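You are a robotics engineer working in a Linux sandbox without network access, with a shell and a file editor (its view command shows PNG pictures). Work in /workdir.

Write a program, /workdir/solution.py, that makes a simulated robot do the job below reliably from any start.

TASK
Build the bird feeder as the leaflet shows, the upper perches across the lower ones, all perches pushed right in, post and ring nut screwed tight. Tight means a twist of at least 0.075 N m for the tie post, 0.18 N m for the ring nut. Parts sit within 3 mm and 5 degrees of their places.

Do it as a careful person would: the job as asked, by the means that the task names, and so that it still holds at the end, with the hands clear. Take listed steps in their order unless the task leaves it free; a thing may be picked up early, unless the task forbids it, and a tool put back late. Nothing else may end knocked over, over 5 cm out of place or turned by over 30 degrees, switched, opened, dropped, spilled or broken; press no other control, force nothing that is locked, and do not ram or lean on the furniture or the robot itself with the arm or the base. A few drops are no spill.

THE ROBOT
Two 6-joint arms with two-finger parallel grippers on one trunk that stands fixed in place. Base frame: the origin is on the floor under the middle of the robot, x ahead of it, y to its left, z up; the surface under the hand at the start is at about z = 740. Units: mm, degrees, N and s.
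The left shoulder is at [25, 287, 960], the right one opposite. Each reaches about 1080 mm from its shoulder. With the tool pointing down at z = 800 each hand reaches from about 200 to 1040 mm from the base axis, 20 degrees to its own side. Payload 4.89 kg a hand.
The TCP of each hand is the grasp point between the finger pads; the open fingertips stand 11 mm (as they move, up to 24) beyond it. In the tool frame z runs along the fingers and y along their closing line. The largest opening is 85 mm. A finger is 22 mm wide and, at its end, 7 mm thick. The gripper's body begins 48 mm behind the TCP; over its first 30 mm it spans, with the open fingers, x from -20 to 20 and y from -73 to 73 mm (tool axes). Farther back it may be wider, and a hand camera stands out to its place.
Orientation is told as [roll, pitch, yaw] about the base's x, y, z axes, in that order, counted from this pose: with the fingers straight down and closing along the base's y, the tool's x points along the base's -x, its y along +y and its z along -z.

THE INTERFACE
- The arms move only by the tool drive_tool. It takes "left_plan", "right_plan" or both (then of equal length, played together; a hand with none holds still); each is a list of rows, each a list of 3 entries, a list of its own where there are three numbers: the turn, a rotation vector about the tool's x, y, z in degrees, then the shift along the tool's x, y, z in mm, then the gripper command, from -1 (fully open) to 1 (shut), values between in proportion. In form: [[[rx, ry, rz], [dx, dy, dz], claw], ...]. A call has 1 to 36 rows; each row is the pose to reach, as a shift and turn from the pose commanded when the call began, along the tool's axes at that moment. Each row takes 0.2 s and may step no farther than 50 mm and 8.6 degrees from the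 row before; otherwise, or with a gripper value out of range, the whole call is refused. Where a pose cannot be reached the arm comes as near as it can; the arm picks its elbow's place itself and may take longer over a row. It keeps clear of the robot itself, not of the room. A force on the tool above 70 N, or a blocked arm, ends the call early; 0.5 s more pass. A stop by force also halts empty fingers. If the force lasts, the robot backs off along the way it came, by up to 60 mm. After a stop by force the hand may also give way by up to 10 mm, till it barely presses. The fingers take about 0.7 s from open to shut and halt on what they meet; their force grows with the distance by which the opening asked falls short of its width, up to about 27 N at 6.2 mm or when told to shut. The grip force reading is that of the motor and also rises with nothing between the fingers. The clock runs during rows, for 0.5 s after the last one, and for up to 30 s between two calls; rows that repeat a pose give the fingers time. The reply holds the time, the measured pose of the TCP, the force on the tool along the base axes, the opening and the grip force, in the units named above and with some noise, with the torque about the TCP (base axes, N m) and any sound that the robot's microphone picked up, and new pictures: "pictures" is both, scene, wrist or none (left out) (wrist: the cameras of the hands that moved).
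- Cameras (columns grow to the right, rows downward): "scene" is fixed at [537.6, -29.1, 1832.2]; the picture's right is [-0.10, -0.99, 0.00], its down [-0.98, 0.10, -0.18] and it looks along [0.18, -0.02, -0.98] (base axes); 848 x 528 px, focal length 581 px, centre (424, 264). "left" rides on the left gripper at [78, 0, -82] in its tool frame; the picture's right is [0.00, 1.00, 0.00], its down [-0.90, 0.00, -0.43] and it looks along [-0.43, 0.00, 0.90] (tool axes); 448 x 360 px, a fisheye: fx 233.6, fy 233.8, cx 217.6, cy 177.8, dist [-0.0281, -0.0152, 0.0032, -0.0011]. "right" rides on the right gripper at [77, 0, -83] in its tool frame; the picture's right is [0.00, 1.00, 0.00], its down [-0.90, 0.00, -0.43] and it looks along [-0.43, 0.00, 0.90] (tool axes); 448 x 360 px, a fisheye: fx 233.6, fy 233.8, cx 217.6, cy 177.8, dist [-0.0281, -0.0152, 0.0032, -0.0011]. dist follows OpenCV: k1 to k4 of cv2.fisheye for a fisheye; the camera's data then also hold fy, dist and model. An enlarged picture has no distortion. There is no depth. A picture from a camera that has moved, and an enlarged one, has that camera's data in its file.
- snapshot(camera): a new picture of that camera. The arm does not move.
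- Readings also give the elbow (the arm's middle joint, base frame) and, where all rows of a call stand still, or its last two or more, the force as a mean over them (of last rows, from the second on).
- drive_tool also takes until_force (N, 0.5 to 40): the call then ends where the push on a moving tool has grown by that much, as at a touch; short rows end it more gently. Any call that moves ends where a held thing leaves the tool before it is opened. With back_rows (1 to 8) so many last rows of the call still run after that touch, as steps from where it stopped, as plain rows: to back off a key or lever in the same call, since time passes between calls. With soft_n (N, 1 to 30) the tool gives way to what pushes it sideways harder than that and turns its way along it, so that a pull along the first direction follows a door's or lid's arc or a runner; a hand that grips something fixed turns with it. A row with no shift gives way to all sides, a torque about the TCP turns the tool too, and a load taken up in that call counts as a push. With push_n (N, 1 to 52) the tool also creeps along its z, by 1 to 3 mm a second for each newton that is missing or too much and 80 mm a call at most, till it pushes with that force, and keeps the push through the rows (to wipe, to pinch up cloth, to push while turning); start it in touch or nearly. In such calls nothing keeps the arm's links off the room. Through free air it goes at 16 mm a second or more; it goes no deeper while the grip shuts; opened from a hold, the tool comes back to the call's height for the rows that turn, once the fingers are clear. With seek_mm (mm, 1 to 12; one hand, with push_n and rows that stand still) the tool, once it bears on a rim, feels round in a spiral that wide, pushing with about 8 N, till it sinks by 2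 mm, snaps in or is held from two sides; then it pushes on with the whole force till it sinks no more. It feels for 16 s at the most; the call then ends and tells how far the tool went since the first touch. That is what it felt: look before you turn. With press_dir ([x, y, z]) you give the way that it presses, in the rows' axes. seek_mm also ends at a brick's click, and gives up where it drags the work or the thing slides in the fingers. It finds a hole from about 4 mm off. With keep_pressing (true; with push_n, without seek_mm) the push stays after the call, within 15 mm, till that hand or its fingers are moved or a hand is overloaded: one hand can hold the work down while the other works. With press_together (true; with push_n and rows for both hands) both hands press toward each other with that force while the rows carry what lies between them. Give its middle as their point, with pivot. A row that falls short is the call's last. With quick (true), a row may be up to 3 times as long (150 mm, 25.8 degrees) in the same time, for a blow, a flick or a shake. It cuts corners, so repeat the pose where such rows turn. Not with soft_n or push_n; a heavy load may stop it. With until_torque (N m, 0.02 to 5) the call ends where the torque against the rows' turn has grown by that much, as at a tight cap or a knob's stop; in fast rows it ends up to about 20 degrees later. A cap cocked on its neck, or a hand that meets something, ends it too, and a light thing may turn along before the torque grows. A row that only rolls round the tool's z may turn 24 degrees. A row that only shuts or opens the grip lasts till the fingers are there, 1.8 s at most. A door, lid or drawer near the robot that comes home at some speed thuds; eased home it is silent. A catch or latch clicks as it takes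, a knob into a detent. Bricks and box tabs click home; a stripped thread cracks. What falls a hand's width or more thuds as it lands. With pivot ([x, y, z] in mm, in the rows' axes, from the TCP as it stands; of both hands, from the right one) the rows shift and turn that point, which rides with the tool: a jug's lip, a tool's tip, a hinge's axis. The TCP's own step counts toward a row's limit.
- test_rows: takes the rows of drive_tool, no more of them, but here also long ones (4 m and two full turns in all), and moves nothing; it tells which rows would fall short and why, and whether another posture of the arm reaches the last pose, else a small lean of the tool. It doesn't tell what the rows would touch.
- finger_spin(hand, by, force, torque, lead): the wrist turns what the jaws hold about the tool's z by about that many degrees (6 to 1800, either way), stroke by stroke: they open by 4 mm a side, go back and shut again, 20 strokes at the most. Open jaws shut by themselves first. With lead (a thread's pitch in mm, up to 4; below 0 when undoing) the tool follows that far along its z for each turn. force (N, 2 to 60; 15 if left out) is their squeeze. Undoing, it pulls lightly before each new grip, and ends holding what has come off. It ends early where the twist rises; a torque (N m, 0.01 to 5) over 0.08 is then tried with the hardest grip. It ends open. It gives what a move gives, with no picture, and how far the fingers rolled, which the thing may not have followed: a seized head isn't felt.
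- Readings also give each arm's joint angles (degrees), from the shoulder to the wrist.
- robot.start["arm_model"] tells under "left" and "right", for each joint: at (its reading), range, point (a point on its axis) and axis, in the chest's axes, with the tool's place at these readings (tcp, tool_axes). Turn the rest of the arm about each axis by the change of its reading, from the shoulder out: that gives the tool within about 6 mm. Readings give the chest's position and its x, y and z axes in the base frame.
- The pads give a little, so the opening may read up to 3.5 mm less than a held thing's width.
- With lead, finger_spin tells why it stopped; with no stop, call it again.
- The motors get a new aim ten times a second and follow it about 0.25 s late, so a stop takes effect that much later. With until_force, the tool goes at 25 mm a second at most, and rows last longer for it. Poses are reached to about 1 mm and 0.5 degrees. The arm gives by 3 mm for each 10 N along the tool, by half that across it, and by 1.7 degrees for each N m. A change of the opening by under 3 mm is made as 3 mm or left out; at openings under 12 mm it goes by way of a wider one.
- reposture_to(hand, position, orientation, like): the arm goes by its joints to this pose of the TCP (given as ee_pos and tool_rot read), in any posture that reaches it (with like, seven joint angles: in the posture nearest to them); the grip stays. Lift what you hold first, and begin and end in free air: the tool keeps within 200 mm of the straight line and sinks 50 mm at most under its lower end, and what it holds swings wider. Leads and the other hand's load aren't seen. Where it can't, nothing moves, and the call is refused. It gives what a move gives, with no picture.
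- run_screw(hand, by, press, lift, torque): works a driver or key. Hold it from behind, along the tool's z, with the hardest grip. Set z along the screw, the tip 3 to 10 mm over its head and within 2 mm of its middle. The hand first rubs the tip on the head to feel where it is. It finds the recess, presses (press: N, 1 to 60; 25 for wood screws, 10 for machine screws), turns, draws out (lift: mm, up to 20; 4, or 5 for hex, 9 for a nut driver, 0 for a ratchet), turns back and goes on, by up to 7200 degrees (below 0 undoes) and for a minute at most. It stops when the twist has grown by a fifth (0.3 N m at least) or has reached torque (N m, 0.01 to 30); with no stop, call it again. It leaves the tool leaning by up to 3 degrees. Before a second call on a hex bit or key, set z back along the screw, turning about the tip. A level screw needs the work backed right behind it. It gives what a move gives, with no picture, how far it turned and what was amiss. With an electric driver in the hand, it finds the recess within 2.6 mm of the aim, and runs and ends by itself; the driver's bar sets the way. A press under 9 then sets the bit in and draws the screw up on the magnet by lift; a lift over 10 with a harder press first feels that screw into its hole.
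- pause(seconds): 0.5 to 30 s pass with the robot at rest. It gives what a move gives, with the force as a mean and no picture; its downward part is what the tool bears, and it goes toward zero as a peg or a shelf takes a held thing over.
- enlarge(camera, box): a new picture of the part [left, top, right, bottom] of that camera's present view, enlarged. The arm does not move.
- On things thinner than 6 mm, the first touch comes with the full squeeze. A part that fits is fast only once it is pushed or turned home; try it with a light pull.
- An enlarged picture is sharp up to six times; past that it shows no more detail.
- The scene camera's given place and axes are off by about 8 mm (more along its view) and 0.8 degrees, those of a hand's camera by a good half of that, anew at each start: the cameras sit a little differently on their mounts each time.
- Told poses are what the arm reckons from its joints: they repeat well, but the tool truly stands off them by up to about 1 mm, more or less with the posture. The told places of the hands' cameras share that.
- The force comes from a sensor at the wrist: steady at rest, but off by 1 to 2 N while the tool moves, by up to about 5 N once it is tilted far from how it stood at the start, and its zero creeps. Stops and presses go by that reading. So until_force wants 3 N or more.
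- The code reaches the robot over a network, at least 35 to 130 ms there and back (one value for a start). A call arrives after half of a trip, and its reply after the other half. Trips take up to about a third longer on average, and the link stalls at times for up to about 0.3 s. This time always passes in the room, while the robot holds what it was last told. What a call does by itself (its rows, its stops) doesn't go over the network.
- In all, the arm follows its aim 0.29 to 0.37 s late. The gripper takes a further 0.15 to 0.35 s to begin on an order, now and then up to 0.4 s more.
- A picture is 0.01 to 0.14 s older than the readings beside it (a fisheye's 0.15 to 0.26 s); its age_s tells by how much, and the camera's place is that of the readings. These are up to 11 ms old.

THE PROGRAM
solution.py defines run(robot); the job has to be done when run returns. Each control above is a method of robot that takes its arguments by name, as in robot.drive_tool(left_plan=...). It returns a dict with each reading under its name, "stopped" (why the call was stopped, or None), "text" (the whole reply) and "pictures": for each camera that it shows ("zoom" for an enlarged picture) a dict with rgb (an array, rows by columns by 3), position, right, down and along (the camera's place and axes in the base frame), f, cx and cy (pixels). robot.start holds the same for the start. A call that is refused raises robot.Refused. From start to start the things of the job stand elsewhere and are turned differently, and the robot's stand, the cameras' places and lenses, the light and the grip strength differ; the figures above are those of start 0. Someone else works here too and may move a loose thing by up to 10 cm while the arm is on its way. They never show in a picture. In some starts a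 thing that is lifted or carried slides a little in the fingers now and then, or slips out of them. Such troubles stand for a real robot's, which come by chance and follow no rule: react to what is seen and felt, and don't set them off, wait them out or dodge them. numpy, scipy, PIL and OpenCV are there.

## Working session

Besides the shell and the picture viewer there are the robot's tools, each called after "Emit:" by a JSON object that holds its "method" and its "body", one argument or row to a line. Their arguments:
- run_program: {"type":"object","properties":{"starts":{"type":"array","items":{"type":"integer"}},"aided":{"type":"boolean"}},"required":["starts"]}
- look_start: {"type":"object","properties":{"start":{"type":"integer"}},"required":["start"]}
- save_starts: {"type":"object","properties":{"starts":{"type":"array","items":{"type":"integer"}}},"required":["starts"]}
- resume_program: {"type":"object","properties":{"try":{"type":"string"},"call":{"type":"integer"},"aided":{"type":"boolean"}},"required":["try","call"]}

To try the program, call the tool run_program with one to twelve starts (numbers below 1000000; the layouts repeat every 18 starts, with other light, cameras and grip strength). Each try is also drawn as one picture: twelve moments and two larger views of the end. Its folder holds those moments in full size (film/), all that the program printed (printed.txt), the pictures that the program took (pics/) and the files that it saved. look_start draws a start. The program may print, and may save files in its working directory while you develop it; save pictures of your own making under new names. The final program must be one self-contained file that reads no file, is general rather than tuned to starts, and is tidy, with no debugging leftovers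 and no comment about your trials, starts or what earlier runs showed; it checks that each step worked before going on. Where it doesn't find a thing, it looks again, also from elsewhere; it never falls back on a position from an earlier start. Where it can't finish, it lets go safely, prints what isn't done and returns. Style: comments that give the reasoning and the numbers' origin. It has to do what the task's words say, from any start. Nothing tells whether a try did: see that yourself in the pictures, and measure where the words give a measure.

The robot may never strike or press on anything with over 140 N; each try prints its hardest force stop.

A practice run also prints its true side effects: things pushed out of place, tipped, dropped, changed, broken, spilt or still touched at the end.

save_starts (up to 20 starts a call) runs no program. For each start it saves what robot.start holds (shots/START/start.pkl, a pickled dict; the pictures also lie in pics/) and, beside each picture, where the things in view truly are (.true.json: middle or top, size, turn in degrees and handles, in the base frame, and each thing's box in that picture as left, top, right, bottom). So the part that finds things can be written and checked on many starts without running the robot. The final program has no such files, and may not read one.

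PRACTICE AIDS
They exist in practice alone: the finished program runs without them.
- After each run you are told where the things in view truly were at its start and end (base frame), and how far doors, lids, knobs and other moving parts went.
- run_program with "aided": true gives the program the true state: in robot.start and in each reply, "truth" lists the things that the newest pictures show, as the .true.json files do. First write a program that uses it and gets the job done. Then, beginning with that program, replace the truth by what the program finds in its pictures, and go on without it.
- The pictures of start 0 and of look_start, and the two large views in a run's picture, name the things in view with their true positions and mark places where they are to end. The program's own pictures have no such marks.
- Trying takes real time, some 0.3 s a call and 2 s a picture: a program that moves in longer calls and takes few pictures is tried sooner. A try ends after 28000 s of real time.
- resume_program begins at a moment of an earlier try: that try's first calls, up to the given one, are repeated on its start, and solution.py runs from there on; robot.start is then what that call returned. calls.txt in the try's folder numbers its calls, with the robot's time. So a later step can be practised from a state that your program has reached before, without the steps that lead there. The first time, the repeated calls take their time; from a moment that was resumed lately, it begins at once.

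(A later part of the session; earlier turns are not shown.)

View /workdir/pics/m.png

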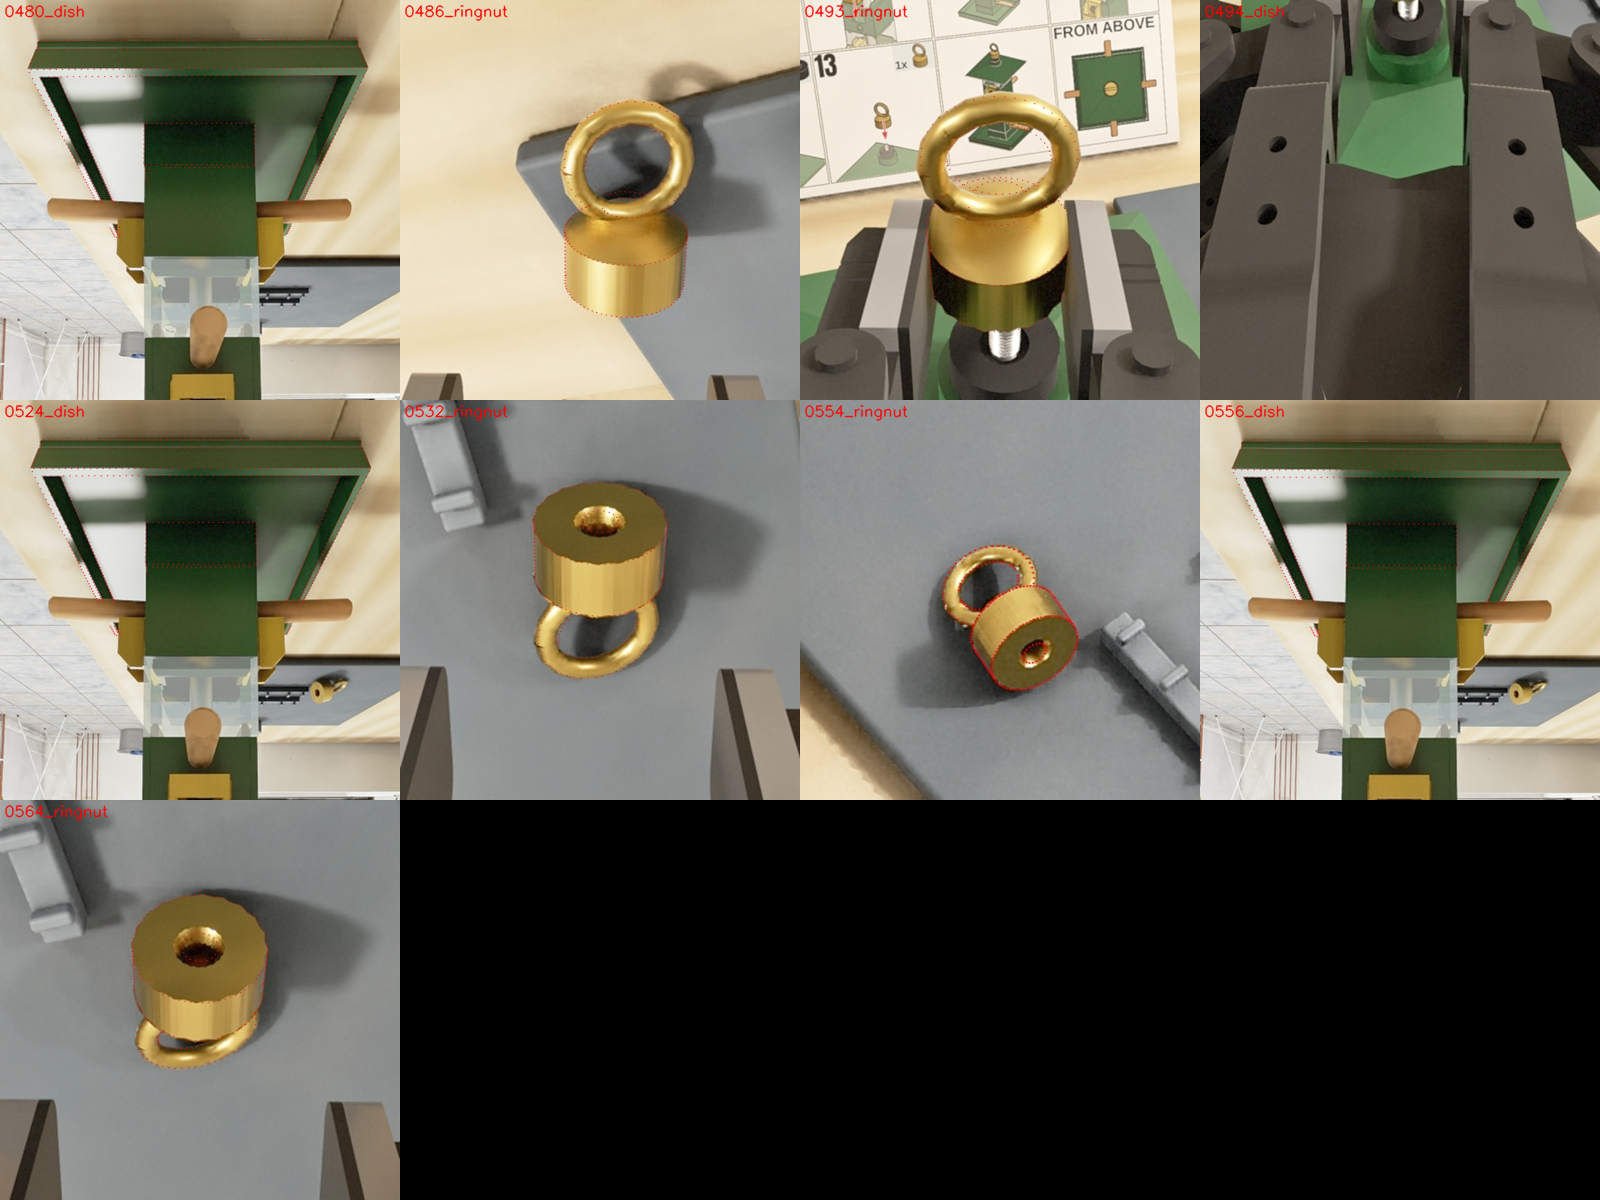

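```bash
cd /workdir; ls; wc -l src/*.py; cat src/a_geom.py src/b_parts.py
```

```text
build.py
data
dev
lg
pics
runs
shots
solution.py
src
start0
tab.py
   194 src/a_geom.py
    81 src/b_parts.py
   371 src/c_vision.py
   202 src/d_arm.py
   281 src/e_plan.py
   306 src/f_bench.py
   223 src/g_hands.py
   327 src/h_job.py
    10 src/i_run.py
  1995 total
import itertools
from functools import cached_property, lru_cache, partial

import cv2
import numpy as np
from scipy.optimize import least_squares
from scipy.sparse.csgraph import dijkstra
from scipy.spatial import ConvexHull, cKDTree
from scipy.spatial.transform import Rotation

# ------------------------------------------------------------------ geometry
# Poses are 4x4 matrices; lengths are in mm and angles in degrees throughout.

X, Y, Z = np.eye(3)
norm = np.linalg.norm


def rot(vector):
    return cv2.Rodrigues(np.radians(np.asarray(vector, float)))[0]


def pose(R=np.eye(3), p=(0, 0, 0)):
    T = np.eye(4)
    T[:3, :3], T[:3, 3] = R, p
    return T


def turn(vector):
    return pose(rot(vector))


def shift(vector):
    return pose(p=vector)


def motion(d):
    """The pose that six numbers stand for: a shift, then a rotation vector."""
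    return pose(rot(d[3:]), d[:3])


def six(T):
    return np.r_[T[:3, 3], Rotation.from_matrix(T[:3, :3]).as_rotvec(degrees=True)]


def inv(T):
    return pose(T[:3, :3].T, -T[:3, :3].T @ T[:3, 3])


def about(frame, T):
    """The motion T, given in the axes of frame, as a motion in the axes that frame is given in."""
    return frame @ T @ inv(frame)


def apply(T, points):
    return np.asarray(points, float) @ T[:3, :3].T + T[:3, 3]


def unit(v):
    return v / np.maximum(norm(v, axis=-1, keepdims=True), 1e-9)


def angle(a, b):
    return float(np.degrees(np.arccos(np.clip(unit(a) @ unit(b), -1, 1))))


def block(xs, ys, zs):
    return np.array(list(itertools.product(xs, ys, zs)), float)


def prism(outline, axis, ends):
    return np.array([np.insert(np.array(p, float), axis, end) for p in outline for end in ends])


def mirrored(solids, axis):
    return solids + [s * (1 - 2 * np.eye(3)[axis]) for s in solids]


def four_sides(solids):
    return [s @ rot(Z * a).T for a in (0, 90, 180, 270) for s in solids]


def circle(centre, axis, radius, n):
    """n points of a circle, and its direction at each."""
    u = np.roll(axis, 1)
    v = np.cross(axis, u)
    a = (np.arange(n)[:, None] + .5) * 2 * np.pi / n
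    return centre + radius * (np.cos(a) * u + np.sin(a) * v), np.cos(a) * v - np.sin(a) * u


class Shape:
    """A union of convex solids, with points along every line that a camera can see on it.

    solids: corner lists. turned: (axis, [(height, radius), ...]) profiles of round bodies.
    circles: (centre, axis, radius) of hole rims. hoop: (centre, axis, radius, wire radius).
    members: (shape, pose) of other shapes that are part of this one.
    step: spacing of the line points. clear: the far edges show through.
    """

    def __init__(self, solids=(), turned=(), circles=(), hoop=None, members=(), step=1.5, clear=False):
        self.solids, self.clear = list(solids), clear
        circles, lines = list(circles), []

        def add(points, directions, radius=0.0):
            # With a radius, the points lie on an axis and what shows is the outline beside it.
            for r in {radius, -radius}:
                lines.append(np.c_[points, np.broadcast_to(directions, points.shape), np.full(len(points), r)])

        for axis, profile in turned:
            circles += [(axis * h, axis, r) for h, r in profile]
            for (h0, r0), (h1, r1) in zip(profile, profile[1:]):
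                if h1 > h0:
                    self.solids.append(np.vstack([circle(axis * h, axis, r, 16)[0] for h, r in ((h0, r0), (h1, r1))]))
                if r0 == r1:
                    # Long sides get no more points than short ones, or the ends would not count.
                    add(np.linspace(h0, h1, min(int((h1 - h0) / step), 40) + 3)[1:-1, None] * axis, axis, r0)
        for centre, axis, radius in circles:
            add(*circle(centre, axis, radius, max(16, int(6.3 * radius / step))))
        if hoop:
            centre, axis, radius, wire = hoop
            points, directions = circle(centre, axis, radius, 48)
            add(points, directions, wire)
            for k in range(0, 48, 6):
                self.solids.append(np.vstack([p + .9 * wire * np.array([axis, -axis, unit(p - centre), unit(centre - p)])
                                              for p in points[[k - 6, k - 3, k]]]))
        for shape, T in members:
            self.solids += [apply(T, corners) for corners in shape.solids]
            lines.append(np.c_[apply(T, shape.points), shape.directions @ T[:3, :3].T, shape.radii][::3])
        planes = [ConvexHull(s).equations for s in self.solids]
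        self.faces = [p[np.unique(p.round(4), axis=0, return_index=True)[1]] for p in planes]
        self.planes = np.vstack(self.faces)
        self.first = np.cumsum([0] + [len(f) for f in self.faces[:-1]])
        for corners, faces in zip(solids, self.faces):
            for points, direction in self._creases(corners, faces, step):
                add(points, direction)
        lines = np.vstack(lines)
        key = np.c_[lines[:, :3], np.abs(lines[:, 3:6]), lines[:, 6]].round(1)
        lines = lines[np.sort(np.unique(key, axis=0, return_index=True)[1])]
        self.points, self.directions, self.radii = lines[:, :3], lines[:, 3:6], lines[:, 6]
        self.corners = np.vstack(self.solids)
        self.middle = (self.corners.min(0) + self.corners.max(0)) / 2
        self.radius = norm(self.corners - self.middle, axis=1).max()

    def _creases(self, corners, faces, step):
        """The edges of one solid, less the stretches that are buried in a neighbour or flush with it."""
        on = np.abs(corners @ faces[:, :3].T + faces[:, 3]) < 2e-3
        a = np.radians(np.arange(7, 360, 15))[:, None]
        for i, j in itertools.combinations(range(len(corners)), 2):
            along = corners[j] - corners[i]
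            if (on[i] & on[j]).sum() >= 2 and norm(along) > step:
                n = round(norm(along) / step)
                points = corners[i] + (np.arange(n)[:, None] + .5) / n * along
                u = faces[on[i] & on[j]][0, :3]
                probes = points[:, None] + .1 * (np.cos(a) * u + np.sin(a) * np.cross(unit(along), u))
                inside = (self.distance(probes.reshape(-1, 3)) < 0).reshape(n, -1).mean(1)
                yield points[(inside != .5) & (inside < .95)], unit(along)

    @cached_property
    def skin(self):
        """Points all over the surface, for clearance checks; closer together than a finger is thick."""
        gap = 3 if self.radius < 60 else 5
        found = [self.corners, self.points[self.radii == 0]]
        for corners, faces in zip(self.solids, self.faces):
            for plane in faces:
                flat = corners[np.abs(corners @ plane[:3] + plane[3]) < 2e-3]
                u = unit(flat[1] - flat[0])
                axes = np.array([u, np.cross(plane[:3], u)])
                spans = [np.linspace(c.min(), c.max(), int(np.ptp(c) / gap) + 2) for c in axes @ flat.T]
                points = np.array(list(itertools.product(*spans))) @ axes - plane[3] * plane[:3]
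                found.append(points[(points @ faces[:, :3].T + faces[:, 3]).max(1) < 2e-3])
        points = np.vstack(found)
        points = points[self.distance(points) > -.2]
        return points[np.unique(np.round(points / gap * 1.5), axis=0, return_index=True)[1]]

    def distance(self, points):
        return np.maximum.reduceat(points @ self.planes[:, :3].T + self.planes[:, 3], self.first, axis=1).min(1)

    def hides(self, points, eye):
        """Which of the points' lines of sight pass through the shape (shrunk a hair, to spare its own edges)."""
        normals = self.planes[:, :3].T.astype(np.float32)
        depth = points.astype(np.float32) @ normals + (self.planes[:, 3] + .12).astype(np.float32)
        slope = (eye - points).astype(np.float32) @ normals + np.float32(1e-9)
        t = -depth / slope
        enter = np.maximum.reduceat(np.where(slope < 0, t, 0), self.first, axis=1)
        leave = np.minimum.reduceat(np.where(slope > 0, t, 1), self.first, axis=1)
        return (np.maximum(enter, 0) < np.minimum(leave, 1)).any(1)

    def outline(self, eye, every=1):
        """The line points that show from the eye, with the lines' directions."""
        points, directions = self.points[::every], self.directions[::every]
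        points = points + self.radii[::every, None] * unit(np.cross(directions, points - eye))
        seen = slice(None) if self.clear else ~self.hides(points, eye)
        return points[seen], directions[seen]


# --------------------------------------------------------------------- parts
# The kit's sizes, as measured in the hand cameras' pictures (to about 0.2 mm).

def dish_shape():
    def wall(section):
        return np.array([(x, side * x, z) for x, z in section for side in (-1, 1)])

    rim = wall([(64.8, 3.8), (67, 15), (64, 15), (61.1, 3.8)])
    socket = wall([(28, 3.8), (28, 26), (25.9, 26), (25, 24.9), (25, 3.8)])
    floors = [block((-64.8, 64.8), (-64.8, 64.8), (0, 3.8)), block((-25, 25), (-25, 25), (3.8, 16))]
    return Shape(four_sides([rim, socket]) + floors, turned=[(Z, [(16, 2.9), (26.5, 2.9), (28, 2)])], step=2.5)


def collar_shape():
    """Slots and perch holes face +x and -x; the lips on the plain walls enter the dish or a tube."""
    lip = np.vstack([block((-24.7, 24.7), (21.55, 24.65), (3, 61)), block((-22.55, 22.55), (21.55, 23.65), (0, 64))])
    jamb = prism([(12, 8), (27.8, 8), (27.8, 56), (14, 56), (12, 54)], 0, (24, 28))
    plain = [block((-28, 28), (24.65, 27.8), (8, 56)), lip]
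    slotted = mirrored([jamb], 1) + [block((24, 28), (-12, 12), (8, 28)), block((9, 24), (-10, 10), (8, 28))]
    return Shape(mirrored(plain, 1) + mirrored(slotted, 0), circles=[(Z * 18 + X * x, X, 5.5) for x in (-28, 28)])


def port_shape():
    """The cheeks point along +x; the collar's wall runs in the groove between the two flanges."""
    flange = [(-13.2, -13.55), (13.2, -13.55), (15, -11.75), (15, 14), (-15, 14), (-15, -11.75)]
    cheek = prism([(-2.13, -13.55), (11.8, -13.55), (11.8, 6.4), (4.8, 14), (-2.13, 14)], 1, (10.4, 13))
    return Shape([prism(flange, 0, (-12, -9.4)), prism(flange, 0, (-4.93, -2.13)),
                  block((-9.4, -4.93), (-11.72, 11.72), (-13.55, 14)), block((-2.13, 11.8), (-13, 13), (-13.55, -11)),
                  block((9.2, 11.8), (-13, 13), (-13.55, -3.5))] + mirrored([cheek], 1),
                 circles=[(X * -2.13, X, 7)], step=1)


def roof_shape():
    slopes = np.vstack([block((-58, 58), (-58, 58), (7, 9)), block((-16, 16), (-16, 16), (24,))])
    return Shape([slopes, block((-24.6, 24.6), (-24.6, 24.6), (0, 7))], turned=[(Z, [(24, 13.8), (36, 13.8)])],
                 circles=[(Z * 36, Z, 3.4)], step=2)


def turns(axis, count):
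    return [turn(axis * 360 * k / count) for k in range(count)]


class Kind:
    """One kind of part.

    alike: the turns that leave it as it is. ups: its directions that can point up when it lies loose, likeliest first.
    pinches: (closing direction, width, best place for the pads) of the ways to hold it.
    """

    def __init__(self, name, count, colour, shape, alike, ups, pinches):
        self.name, self.count, self.colour, self.shape = name, count, colour, shape
        self.alike, self.ups, self.pinches = alike, ups, pinches


ROUND = 24  # a round part is planned as if it had this many sides
DISH = Kind("dish", 1, "green", dish_shape(), turns(Z, 4), [Z], [(Y, 56, Z * 18)])
COLLAR = Kind("collar", 2, "green", collar_shape(), turns(Z, 2), [Z, Y, X, -Z], [(Y, 55.6, Z * 36), (X, 56, Z * 36)])
ROOF = Kind("roof", 1, "green", roof_shape(), turns(Z, 4), [Z, -Z], [(Y, 27.6, Z * 31)])
PORT = Kind("port", 4, "yellow", port_shape(), turns(Z, 1), [Z, X, -X, Y, -Y, -Z],
            [(Y, 26, X * 5), (Z, 27.55, np.array([-5, 0, .22])), (X, 23.8, np.array([-.1, 0, -4]))])
TUBE = Kind("tube", 2, "any", Shape(four_sides([block((24.95, 28), (-28, 28), (0, 40))]), clear=True),
            turns(Z, 4), [Z, X], [(Y, 56, Z * 22)])
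PERCH = Kind("perch", 4, "wood", Shape(turned=[(X, [(-37.5, 2.8), (-36, 4), (-20.7, 4), (-20.7, 6), (36, 6), (37.5, 4.7)])]),
             turns(X, ROUND), [Z], [(Y, 12, X * 9)])
POST = Kind("post", 1, "any", Shape(turned=[(Z, [(0, 6.5), (180, 6.5), (180, 2.9), (232.5, 2.9), (234, 2)])], step=1),
            turns(Z, ROUND), [Z, X], [(Y, 13, Z * 105)])
WASHER = Kind("washer", 1, "black", Shape(turned=[(Z, [(0, 11), (9, 11)])], circles=[(Z * 9, Z, 4.9)], step=1),
              turns(Z, ROUND), [Z, X], [(Y, 22, Z * 5)])
NUT = Kind("ring nut", 1, "yellow", Shape(turned=[(Z, [(0, 12), (12, 12), (18, 5)])], circles=[(Z * 0, Z, 3.2)],
                                           hoop=(Z * 27, X, 10, 2), step=1),
           turns(Z, ROUND), [rot(Z * a) @ X for a in range(0, 180, 30)] + [Z], [(Y, 24, Z * 6)])
LEAFLET = Kind("leaflet", 1, "white", Shape([prism([(-75, 0), (-73, 0), (77, 261), (75, 261)], 1, (-210, 210))], step=6),
               turns(Z, 1), [Z], [])
# What a perch and the post are presented in, each in the axes of its part.
CRADLE = Kind("rack", 0, "any", Shape([block((x - 4, x + 4), ys, zs) for x in (-12, 26) for ys, zs in (
    ((-21, 21), (-13, -6)), ((6, 9.6), (-6, -1)), ((-9.6, -6), (-6, -1)))]), [], [], [])
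HOLDER = Kind("holder", 1, "any", Shape(turned=[(Z, [(0, 15.5), (20, 15.5), (20, 6.5), (80, 6.5)])], circles=[(Z * 20, Z, 10)]),
              turns(Z, ROUND), [Z], [])
KINDS = [DISH, LEAFLET, ROOF, COLLAR, PORT, NUT, PERCH, POST, WASHER, TUBE]
```

```bash
cd /workdir; cat src/h_job.py src/i_run.py
```

```text
# ------------------------------------------------------------------- the job
# Places are in the dish's axes, as the parts' sizes stack up.

POST_TOP = 250
THREAD = 4.5  # the post and the nut slide on till this far from home, and have to be turned from there
# The task asks for 0.075 and 0.18 N m; a third more, or a little over, leaves room for the sensor's error.
TORQUE = {POST: .11, NUT: .24}


class Job(Hands):
    def aim(self, arm, offset):
        """The tool's pose that has the held part at an offset from its goal."""
        return self.dish.pose @ shift(offset) @ arm.goal @ inv(arm.hold)

    def short_of(self, arm, out):
        """How far the held part still is from its goal, along the way out."""
        middle = arm.load.kind.shape.middle
        return float((apply(inv(self.dish.pose) @ arm.load.pose, middle) - apply(arm.goal, middle)) @ out)

    def bring(self, kind, homes, out, clear, arms):
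        """Fetches a part and brings it clear mm out from one of its homes; returns the arm, or None if it had to be relaid."""
        homes = [home @ S for home in homes for S in kind.alike]

        def site_for(arm):
            way = [shift(self.dish.pose[:3, :3] @ out * d) for d in np.linspace(0, clear, int(clear / 30) + 2)]
            return Site([self.dish.pose @ home for home in homes], way, self.room(arm))

        arm, plan = self.fetch(kind, arms, site_for)
        if arm:
            arm.goal = homes[plan[3][0]]
            self.travel(arm, self.aim(arm, out * clear))
            self.look_at_load(arm)
        return arm

    def push_in(self, arm, out, gate, seat, forces, host):
        """Moves the load home from gate mm out, where it meets its host; it is in once it is within seat mm.

        forces: the pushes to try in turn, once it has entered.
        """
        for tries in range(4):
            if tries:
                arm.feel(self.aim(arm, out * (gate + 5)), 10, 3)
                self.look_at_load(arm)
            self.look_at_feeder(arm, host, 1.5)
            arm.move(self.aim(arm, out * (gate + 3)))
            for force in forces:
                # The arm gives by 3 mm for each 10 N, so it aims that much and some more beyond the seat.
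                arm.feel(self.aim(arm, out * -(2 + .4 * force)), force, 1.5)
                if tries and self.short_of(arm, out) > max(gate - 3, seat):
                    arm.seek(self.dish.pose[:3, :3] @ -out, 1 + tries, 10)
                left = self.short_of(arm, out)
                _log("   left", round(left, 1), force)
                if out[2] > .5 and left < -3.2:
                    break  # it came down beside its host
                if left < seat:
                    return
                if left > gate - 3:
                    break  # it has not entered
        raise Trouble(f"the {arm.load.kind.name} does not go home")

    def thread(self, arm, entry, gate):
        """Lowers the load over the post's tip, which it meets at most entry mm above its home, down to its host."""
        post = self.built(POST)[0]
        arm.move(self.aim(arm, Z * (entry + 5)))
        self.look_at_feeder(arm, post, 1.5, apply(post.pose, Z * 215), 30)
        arm.move(self.aim(arm, Z * (entry + 4)))
        if arm.feel(self.aim(arm, Z * (gate + 5)), 5, 5) > 2:
            arm.seek(-Z, 3, 8)
            if self.short_of(arm, Z) > gate + 7 and arm.feel(self.aim(arm, Z * (gate + 5)), 5, 5) > 2:
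                raise Trouble(f"the {arm.load.kind.name} caught on the post")
        self.look_at_load(arm)

    def build_in(self, arm):
        arm.load.home = arm.goal
        self.set_feeder(self.dish.pose)
        self.let_go(arm)

    def withdraw(self, arm, out, clear):
        """Takes the load out again the way it came; if it is stuck, it is left for the check to judge."""
        way = self.dish.pose[:3, :3] @ out * (clear - self.short_of(arm, out))
        if not arm.is_empty and arm.feel(shift(way) @ arm.tool, 12, 5) > 5:
            self.build_in(arm)

    def put_on(self, kind, homes, host, entry, gate, arms, seat=1.2):
        """Lowers a part onto the feeder. entry, gate: heights over home where it passes the post's tip, and meets its host."""
        arm = self.bring(kind, homes, Z, max(entry, gate) + 15, arms)
        if arm:
            self.look_at_dish(arm)
            try:
                if entry > gate:
                    self.thread(arm, entry, gate)
                self.push_in(arm, Z, gate, seat, (8,) if kind in TORQUE else (8, 20, 35), host)
            except Trouble:
                self.withdraw(arm, Z, max(entry, gate) + 15)
                raise
            self.build_in(arm)
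        return arm

    def amiss(self, arm, thing, out):
        """Looks at a part that was let go. None if it sits at home; else the pose that it has, askew or standing out."""
        shape = thing.kind.shape
        for looks in range(3):
            if looks or arm is None:
                self.free_feeder()
                arm = arm or self.nearer_arm(thing.middle)
                views = self.views_of(arm, thing.middle, 190)
                if not len(views):
                    raise Trouble(f"the {thing.kind.name} cannot be viewed")
                self.travel(arm, views[np.abs(farness(views, arm.tool) - 1.5).argmin()])
            self.look_at_dish(arm)
            # The post's height shows only at its upper end.
            spot = apply(thing.pose, Z * 205) if thing.kind is POST else thing.middle
            picture = arm.picture(spot, min(shape.radius, 70) + 12)
            frame = pose(self.dish.pose[:3, :3], spot)
            home, along, askew = (self.refit(picture, thing, sigma, frame, [arm]) for sigma in (
                [.6, .6, .6, .5, .5, .5], np.r_[.6 + 3 * np.abs(out), .5, .5, .5], [3, 3, 5, 5, 5, 5 + 5 * looks]))
            _log("   check", thing.kind.name, [(round(f.score, 2), six(inv(frame) @ f.pose @ inv(thing.pose) @ frame)) for f in (home, along, askew)])
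            # A fit with more freedom always scores a little higher, so it has to win clearly.
            if askew.score > max(home.score, along.score, LIKELY) + .08 and not near_alike(thing.kind, askew.pose, thing.pose, 2.5, 4):
                return askew.pose
            best = along if along.score > home.score + .02 else home
            if best.holds:
                return best.pose if (apply(best.pose, shape.middle) - thing.middle) @ frame[:3, :3] @ out > 2.4 else None
        self.forget(thing)
        raise Trouble(f"the {thing.kind.name} is not in its place")

    def unchecked(self, kind):
        return next((thing for thing in self.built(kind) if not thing.done), None)

    def fit(self, kind, *how):
        """Puts a part on, as put_on does, and makes sure that it has gone right down. If not, it counts as loose again."""
        arm = None if self.unchecked(kind) else self.put_on(kind, *how)
        thing = self.unchecked(kind)
        if thing:
            seen = self.amiss(arm, thing, Z)
            if seen is not None:
                thing.home, thing.pose = None, seen
                raise Trouble(f"the {kind.name} does not sit right")
            thing.done = True

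    def screw_on(self, kind, home, host, gate, handles):
        """Sets a part on its thread and spins it tight, while the left hand keeps the feeder from turning along.

        It meets the thread gate mm above home, and slides on it to within THREAD mm.
        """
        arm, at, grasp = self.right, self.dish.pose @ home, SPIN_GRASP[kind]
        sweep = [arm_cloud(RIGHT, at @ turn(Z * a) @ grasp[0][0], grasp[1][0] + OPEN)[::3] for a in range(0, 360, 30)]
        sweep.append(apply(at, kind.shape.skin))
        thing = self.unchecked(kind)
        if not thing:
            self.steady(handles, sweep)
            if not self.put_on(kind, [shift(Z * THREAD) @ home], host, 0, gate - THREAD, [arm], 3):
                return
        # Only that it stands there matters as yet.
        self.amiss(None if thing else arm, self.unchecked(kind), Z)
        thing = self.unchecked(kind)
        self.steady(handles, sweep)
        # The wrist starts in the middle of its range, to have room for long strokes.
        self.hold_feeder(arm, thing, grasp, cost=lambda tools: np.abs(joints_for(arm.side, tools)[:, 5]) / 30)
        for _ in range(5):
            reply = arm.read(self.robot.finger_spin(hand=arm.name, by=1800, force=20, torque=TORQUE[kind], lead=1))
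            if reply["stopped"]:
                break
        thing.home = home
        self.set_feeder(self.dish.pose)
        self.let_go(arm)
        self.free_feeder()
        seen = self.amiss(arm, thing, Z)
        if seen is not None:
            thing.home = shift(Z * (seen - thing.pose)[2, 3]) @ home
        if seen is not None or "torque asked for" not in (reply["stopped"] or ""):
            raise Trouble(f"the {kind.name} is not tight yet")
        thing.done = True

    # -- the leaflet's steps

    def set_dish(self):
        """Step 1. The dish goes to bare table, square to the robot, as near to both arms as there is room for."""
        table = self.table
        points = np.vstack([thing.cloud for thing in self.things if thing is not self.dish])
        grid = block(table.xs, table.ys, (0,))[:, :2].reshape(len(table.xs), -1, 2)
        own = np.abs(apply(inv(self.dish.pose), np.insert(grid, 2, TABLE, axis=2))[..., :2]).max(2) < 80
        bare = (table.bare | own) & (grid[..., 0] > table.front + 5)
        free = cv2.distanceTransform(bare.astype(np.uint8), cv2.DIST_L2, 5) * 4
        apart = cKDTree(points[::5, :2]).query(grid, distance_upper_bound=160)[0]
        reach = np.maximum(*(norm(grid - PAN[:2] * [1, side], axis=2) for side in (LEFT, RIGHT)))
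        # Its corners sweep a circle of 95 mm when it is turned; parts that are left beside it need room for a finger.
        cost = reach + 8 * np.maximum(105 - np.minimum(free, apart), 0) + 1.5 * np.maximum(140 - apart, 0)
        cost += .1 * norm(grid - self.dish.pose[:2, 3], axis=2)
        place = grid[np.unravel_index(cost.argmin(), cost.shape)]
        passed = cKDTree(np.linspace(self.dish.pose[:2, 3], place, 20)).query(points[:, :2])[0] < 100
        lift = points[passed, 2].max(initial=TRAY) + 5 - TABLE
        self.move_feeder(self.dish, grasps_of(DISH), place, round(six(self.dish.pose)[5] / 90) * 90, lift)
        self.dish.done = True

    def fit_post(self):
        """Step 2. The stud stands 12 mm high."""
        self.screw_on(POST, shift(Z * 16), self.dish, 12, [self.dish])

    def fit_collar(self, storey):
        """Steps 3 and 7."""
        if storey == 0:
            homes, host = [shift(Z * 18) @ turn(Z * a) for a in (0, 90)], self.dish
        else:
            host = self.built(COLLAR)[0]
            homes = [shift(Z * 88) @ host.home @ turn(Z * 90)]
        self.fit(COLLAR, homes, host, POST_TOP - homes[0][2, 3], 8, self.arms)

    def open_side(self, kind, storey, side):
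        """Turns a slotted wall that still lacks a part of this kind to an arm; returns its collar and its axes (x outward)."""
        collar = self.built(COLLAR)[storey]
        walls = [collar.home @ S for S in COLLAR.alike]
        taken = [thing.home[:3, 3] for thing in self.built(kind) if thing.done]
        walls = [W for W in walls if all(norm(place - apply(W, [45, 0, 30])) > 35 for place in taken)]
        wall = max(walls, key=lambda W: side * (self.dish.pose @ W)[1, 0])
        self.face(wall[:3, 0], side)
        return collar, wall

    def fit_port(self, storey):
        """Steps 4 and 8."""
        collar, wall = self.open_side(PORT, storey, LEFT)
        self.fit(PORT, [wall @ shift([33.17, 0, 41.55])], collar, 28, 28, [self.left])

    def fit_perch(self, storey):
        """Steps 5 and 9. The left hand holds the collar against the push."""
        collar, wall = self.open_side(PERCH, storey, RIGHT)
        arm, out, home = self.right, wall[:3, 0], wall @ shift([49, 0, 17.7])
        self.steady([collar], height=TABLE + home[2, 3])
        perch = self.unchecked(PERCH)
        if perch:
            self.hold_feeder(arm, perch, grasps_of(PERCH))
        elif self.bring(PERCH, [home], out, 30, [arm]):
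            try:
                self.push_in(arm, out, 17, 2, (6, 20, 35), self.dish)
            except Trouble:
                self.withdraw(arm, out, 30)
                raise
        else:
            return
        # A firm push makes sure that it is right in; a firmer one if it was seen to stand out.
        arm.feel(shift(self.dish.pose[:3, :3] @ out * -25) @ arm.tool, 35 if perch else 18, 1.5)
        if perch:
            self.let_go(arm)
        else:
            self.build_in(arm)
        self.free_feeder()
        perch = self.unchecked(PERCH)
        perch.done = self.amiss(arm, perch, out) is None

    def fit_tube(self, storey):
        """Steps 6 and 10."""
        host = self.built(COLLAR)[storey]
        home = shift(Z * 56) @ host.home
        self.fit(TUBE, [home], host, POST_TOP - home[2, 3], 8, self.arms)

    def fit_roof(self):
        """Step 11."""
        self.fit(ROOF, [shift(Z * 195)], self.dish, POST_TOP - 195, 7, self.arms[::-1], 2.5)

    def fit_washer(self):
        """Step 12."""
        self.fit(WASHER, [shift(Z * 231)], self.built(ROOF)[0], POST_TOP - 231, POST_TOP - 231, self.arms[::-1])

    def fit_nut(self):
        """Step 13."""
        self.screw_on(NUT, shift(Z * 240), self.built(ROOF)[0], POST_TOP - 240, self.built(COLLAR) + self.built(TUBE))

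    def steps_left(self):
        """(name, action) of the steps that are still to do, in the leaflet's order."""
        steps = [(DISH, self.set_dish), (POST, self.fit_post)]
        for storey in (0, 1):
            steps += [(kind, partial(action, storey)) for kind, action in (
                (COLLAR, self.fit_collar), (PORT, self.fit_port), (PORT, self.fit_port),
                (PERCH, self.fit_perch), (PERCH, self.fit_perch), (TUBE, self.fit_tube))]
        steps += [(ROOF, self.fit_roof), (WASHER, self.fit_washer), (NUT, self.fit_nut)]
        left = [] if self.calibrated else [("first look", self.first_look)]
        for k, (kind, action) in enumerate(steps):
            number = sum(earlier is kind for earlier, _ in steps[:k + 1])
            if sum(thing.done for thing in self.built(kind)) < number:
                left.append((kind.name + (f" {number}" if kind.count > 1 else ""), action))
        return left

    def recover(self):
        """After trouble: empties the hands and looks over the table again."""
        for arm in self.arms:
            arm.read(self.robot.pause(seconds=.5))
            if arm.load and arm.is_empty:
                if arm.goal is not None and norm((arm.load.pose - self.dish.pose @ arm.goal)[:2, 3]) < 20:
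                    # It slipped over its place and may have fallen in; the check will tell.
                    self.build_in(arm)
                else:
                    self.forget(arm.load)
                    self.let_go(arm)
        self.free_feeder()
        for arm in self.arms:
            if arm.load:
                # Left in the hand it would be carried off the table, and a new grip may be a better one.
                self.lay(arm)
        if self.calibrated:
            self.survey()

    def finish(self):
        """Leaves the hands empty and clear of the work."""
        self.free_feeder()
        for arm in self.arms:
            if arm.load:
                arm.feel(shift(Z * (TABLE - arm.load.lowest)) @ arm.tool, 4, 5)
                self.let_go(arm)
        if self.table:
            for arm in self.arms:
                self.travel(arm, parking(arm))

    def work(self, rounds=10):
        """Does the next step; tells whether it got done in so many rounds."""
        name, troubled = self.steps_left()[0][0], False
        for _ in range(rounds):
            try:
                if troubled:
                    self.recover()
                troubled = False
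                self.steps_left()[0][1]()
            except (Trouble, self.robot.Refused) as trouble:
                print(f"{name}: {trouble}")
                troubled = True
            if name not in dict(self.steps_left()):
                return True
        return False
def run(robot):
    job = Job(robot)
    while job.steps_left() and job.work():
        pass
    try:
        job.finish()
    except (Trouble, robot.Refused) as trouble:
        print(f"clearing the hands: {trouble}")
    left = [name for name, _ in job.steps_left()]
    print("Not done: " + ", ".join(left) if left else "The feeder is built.")
```

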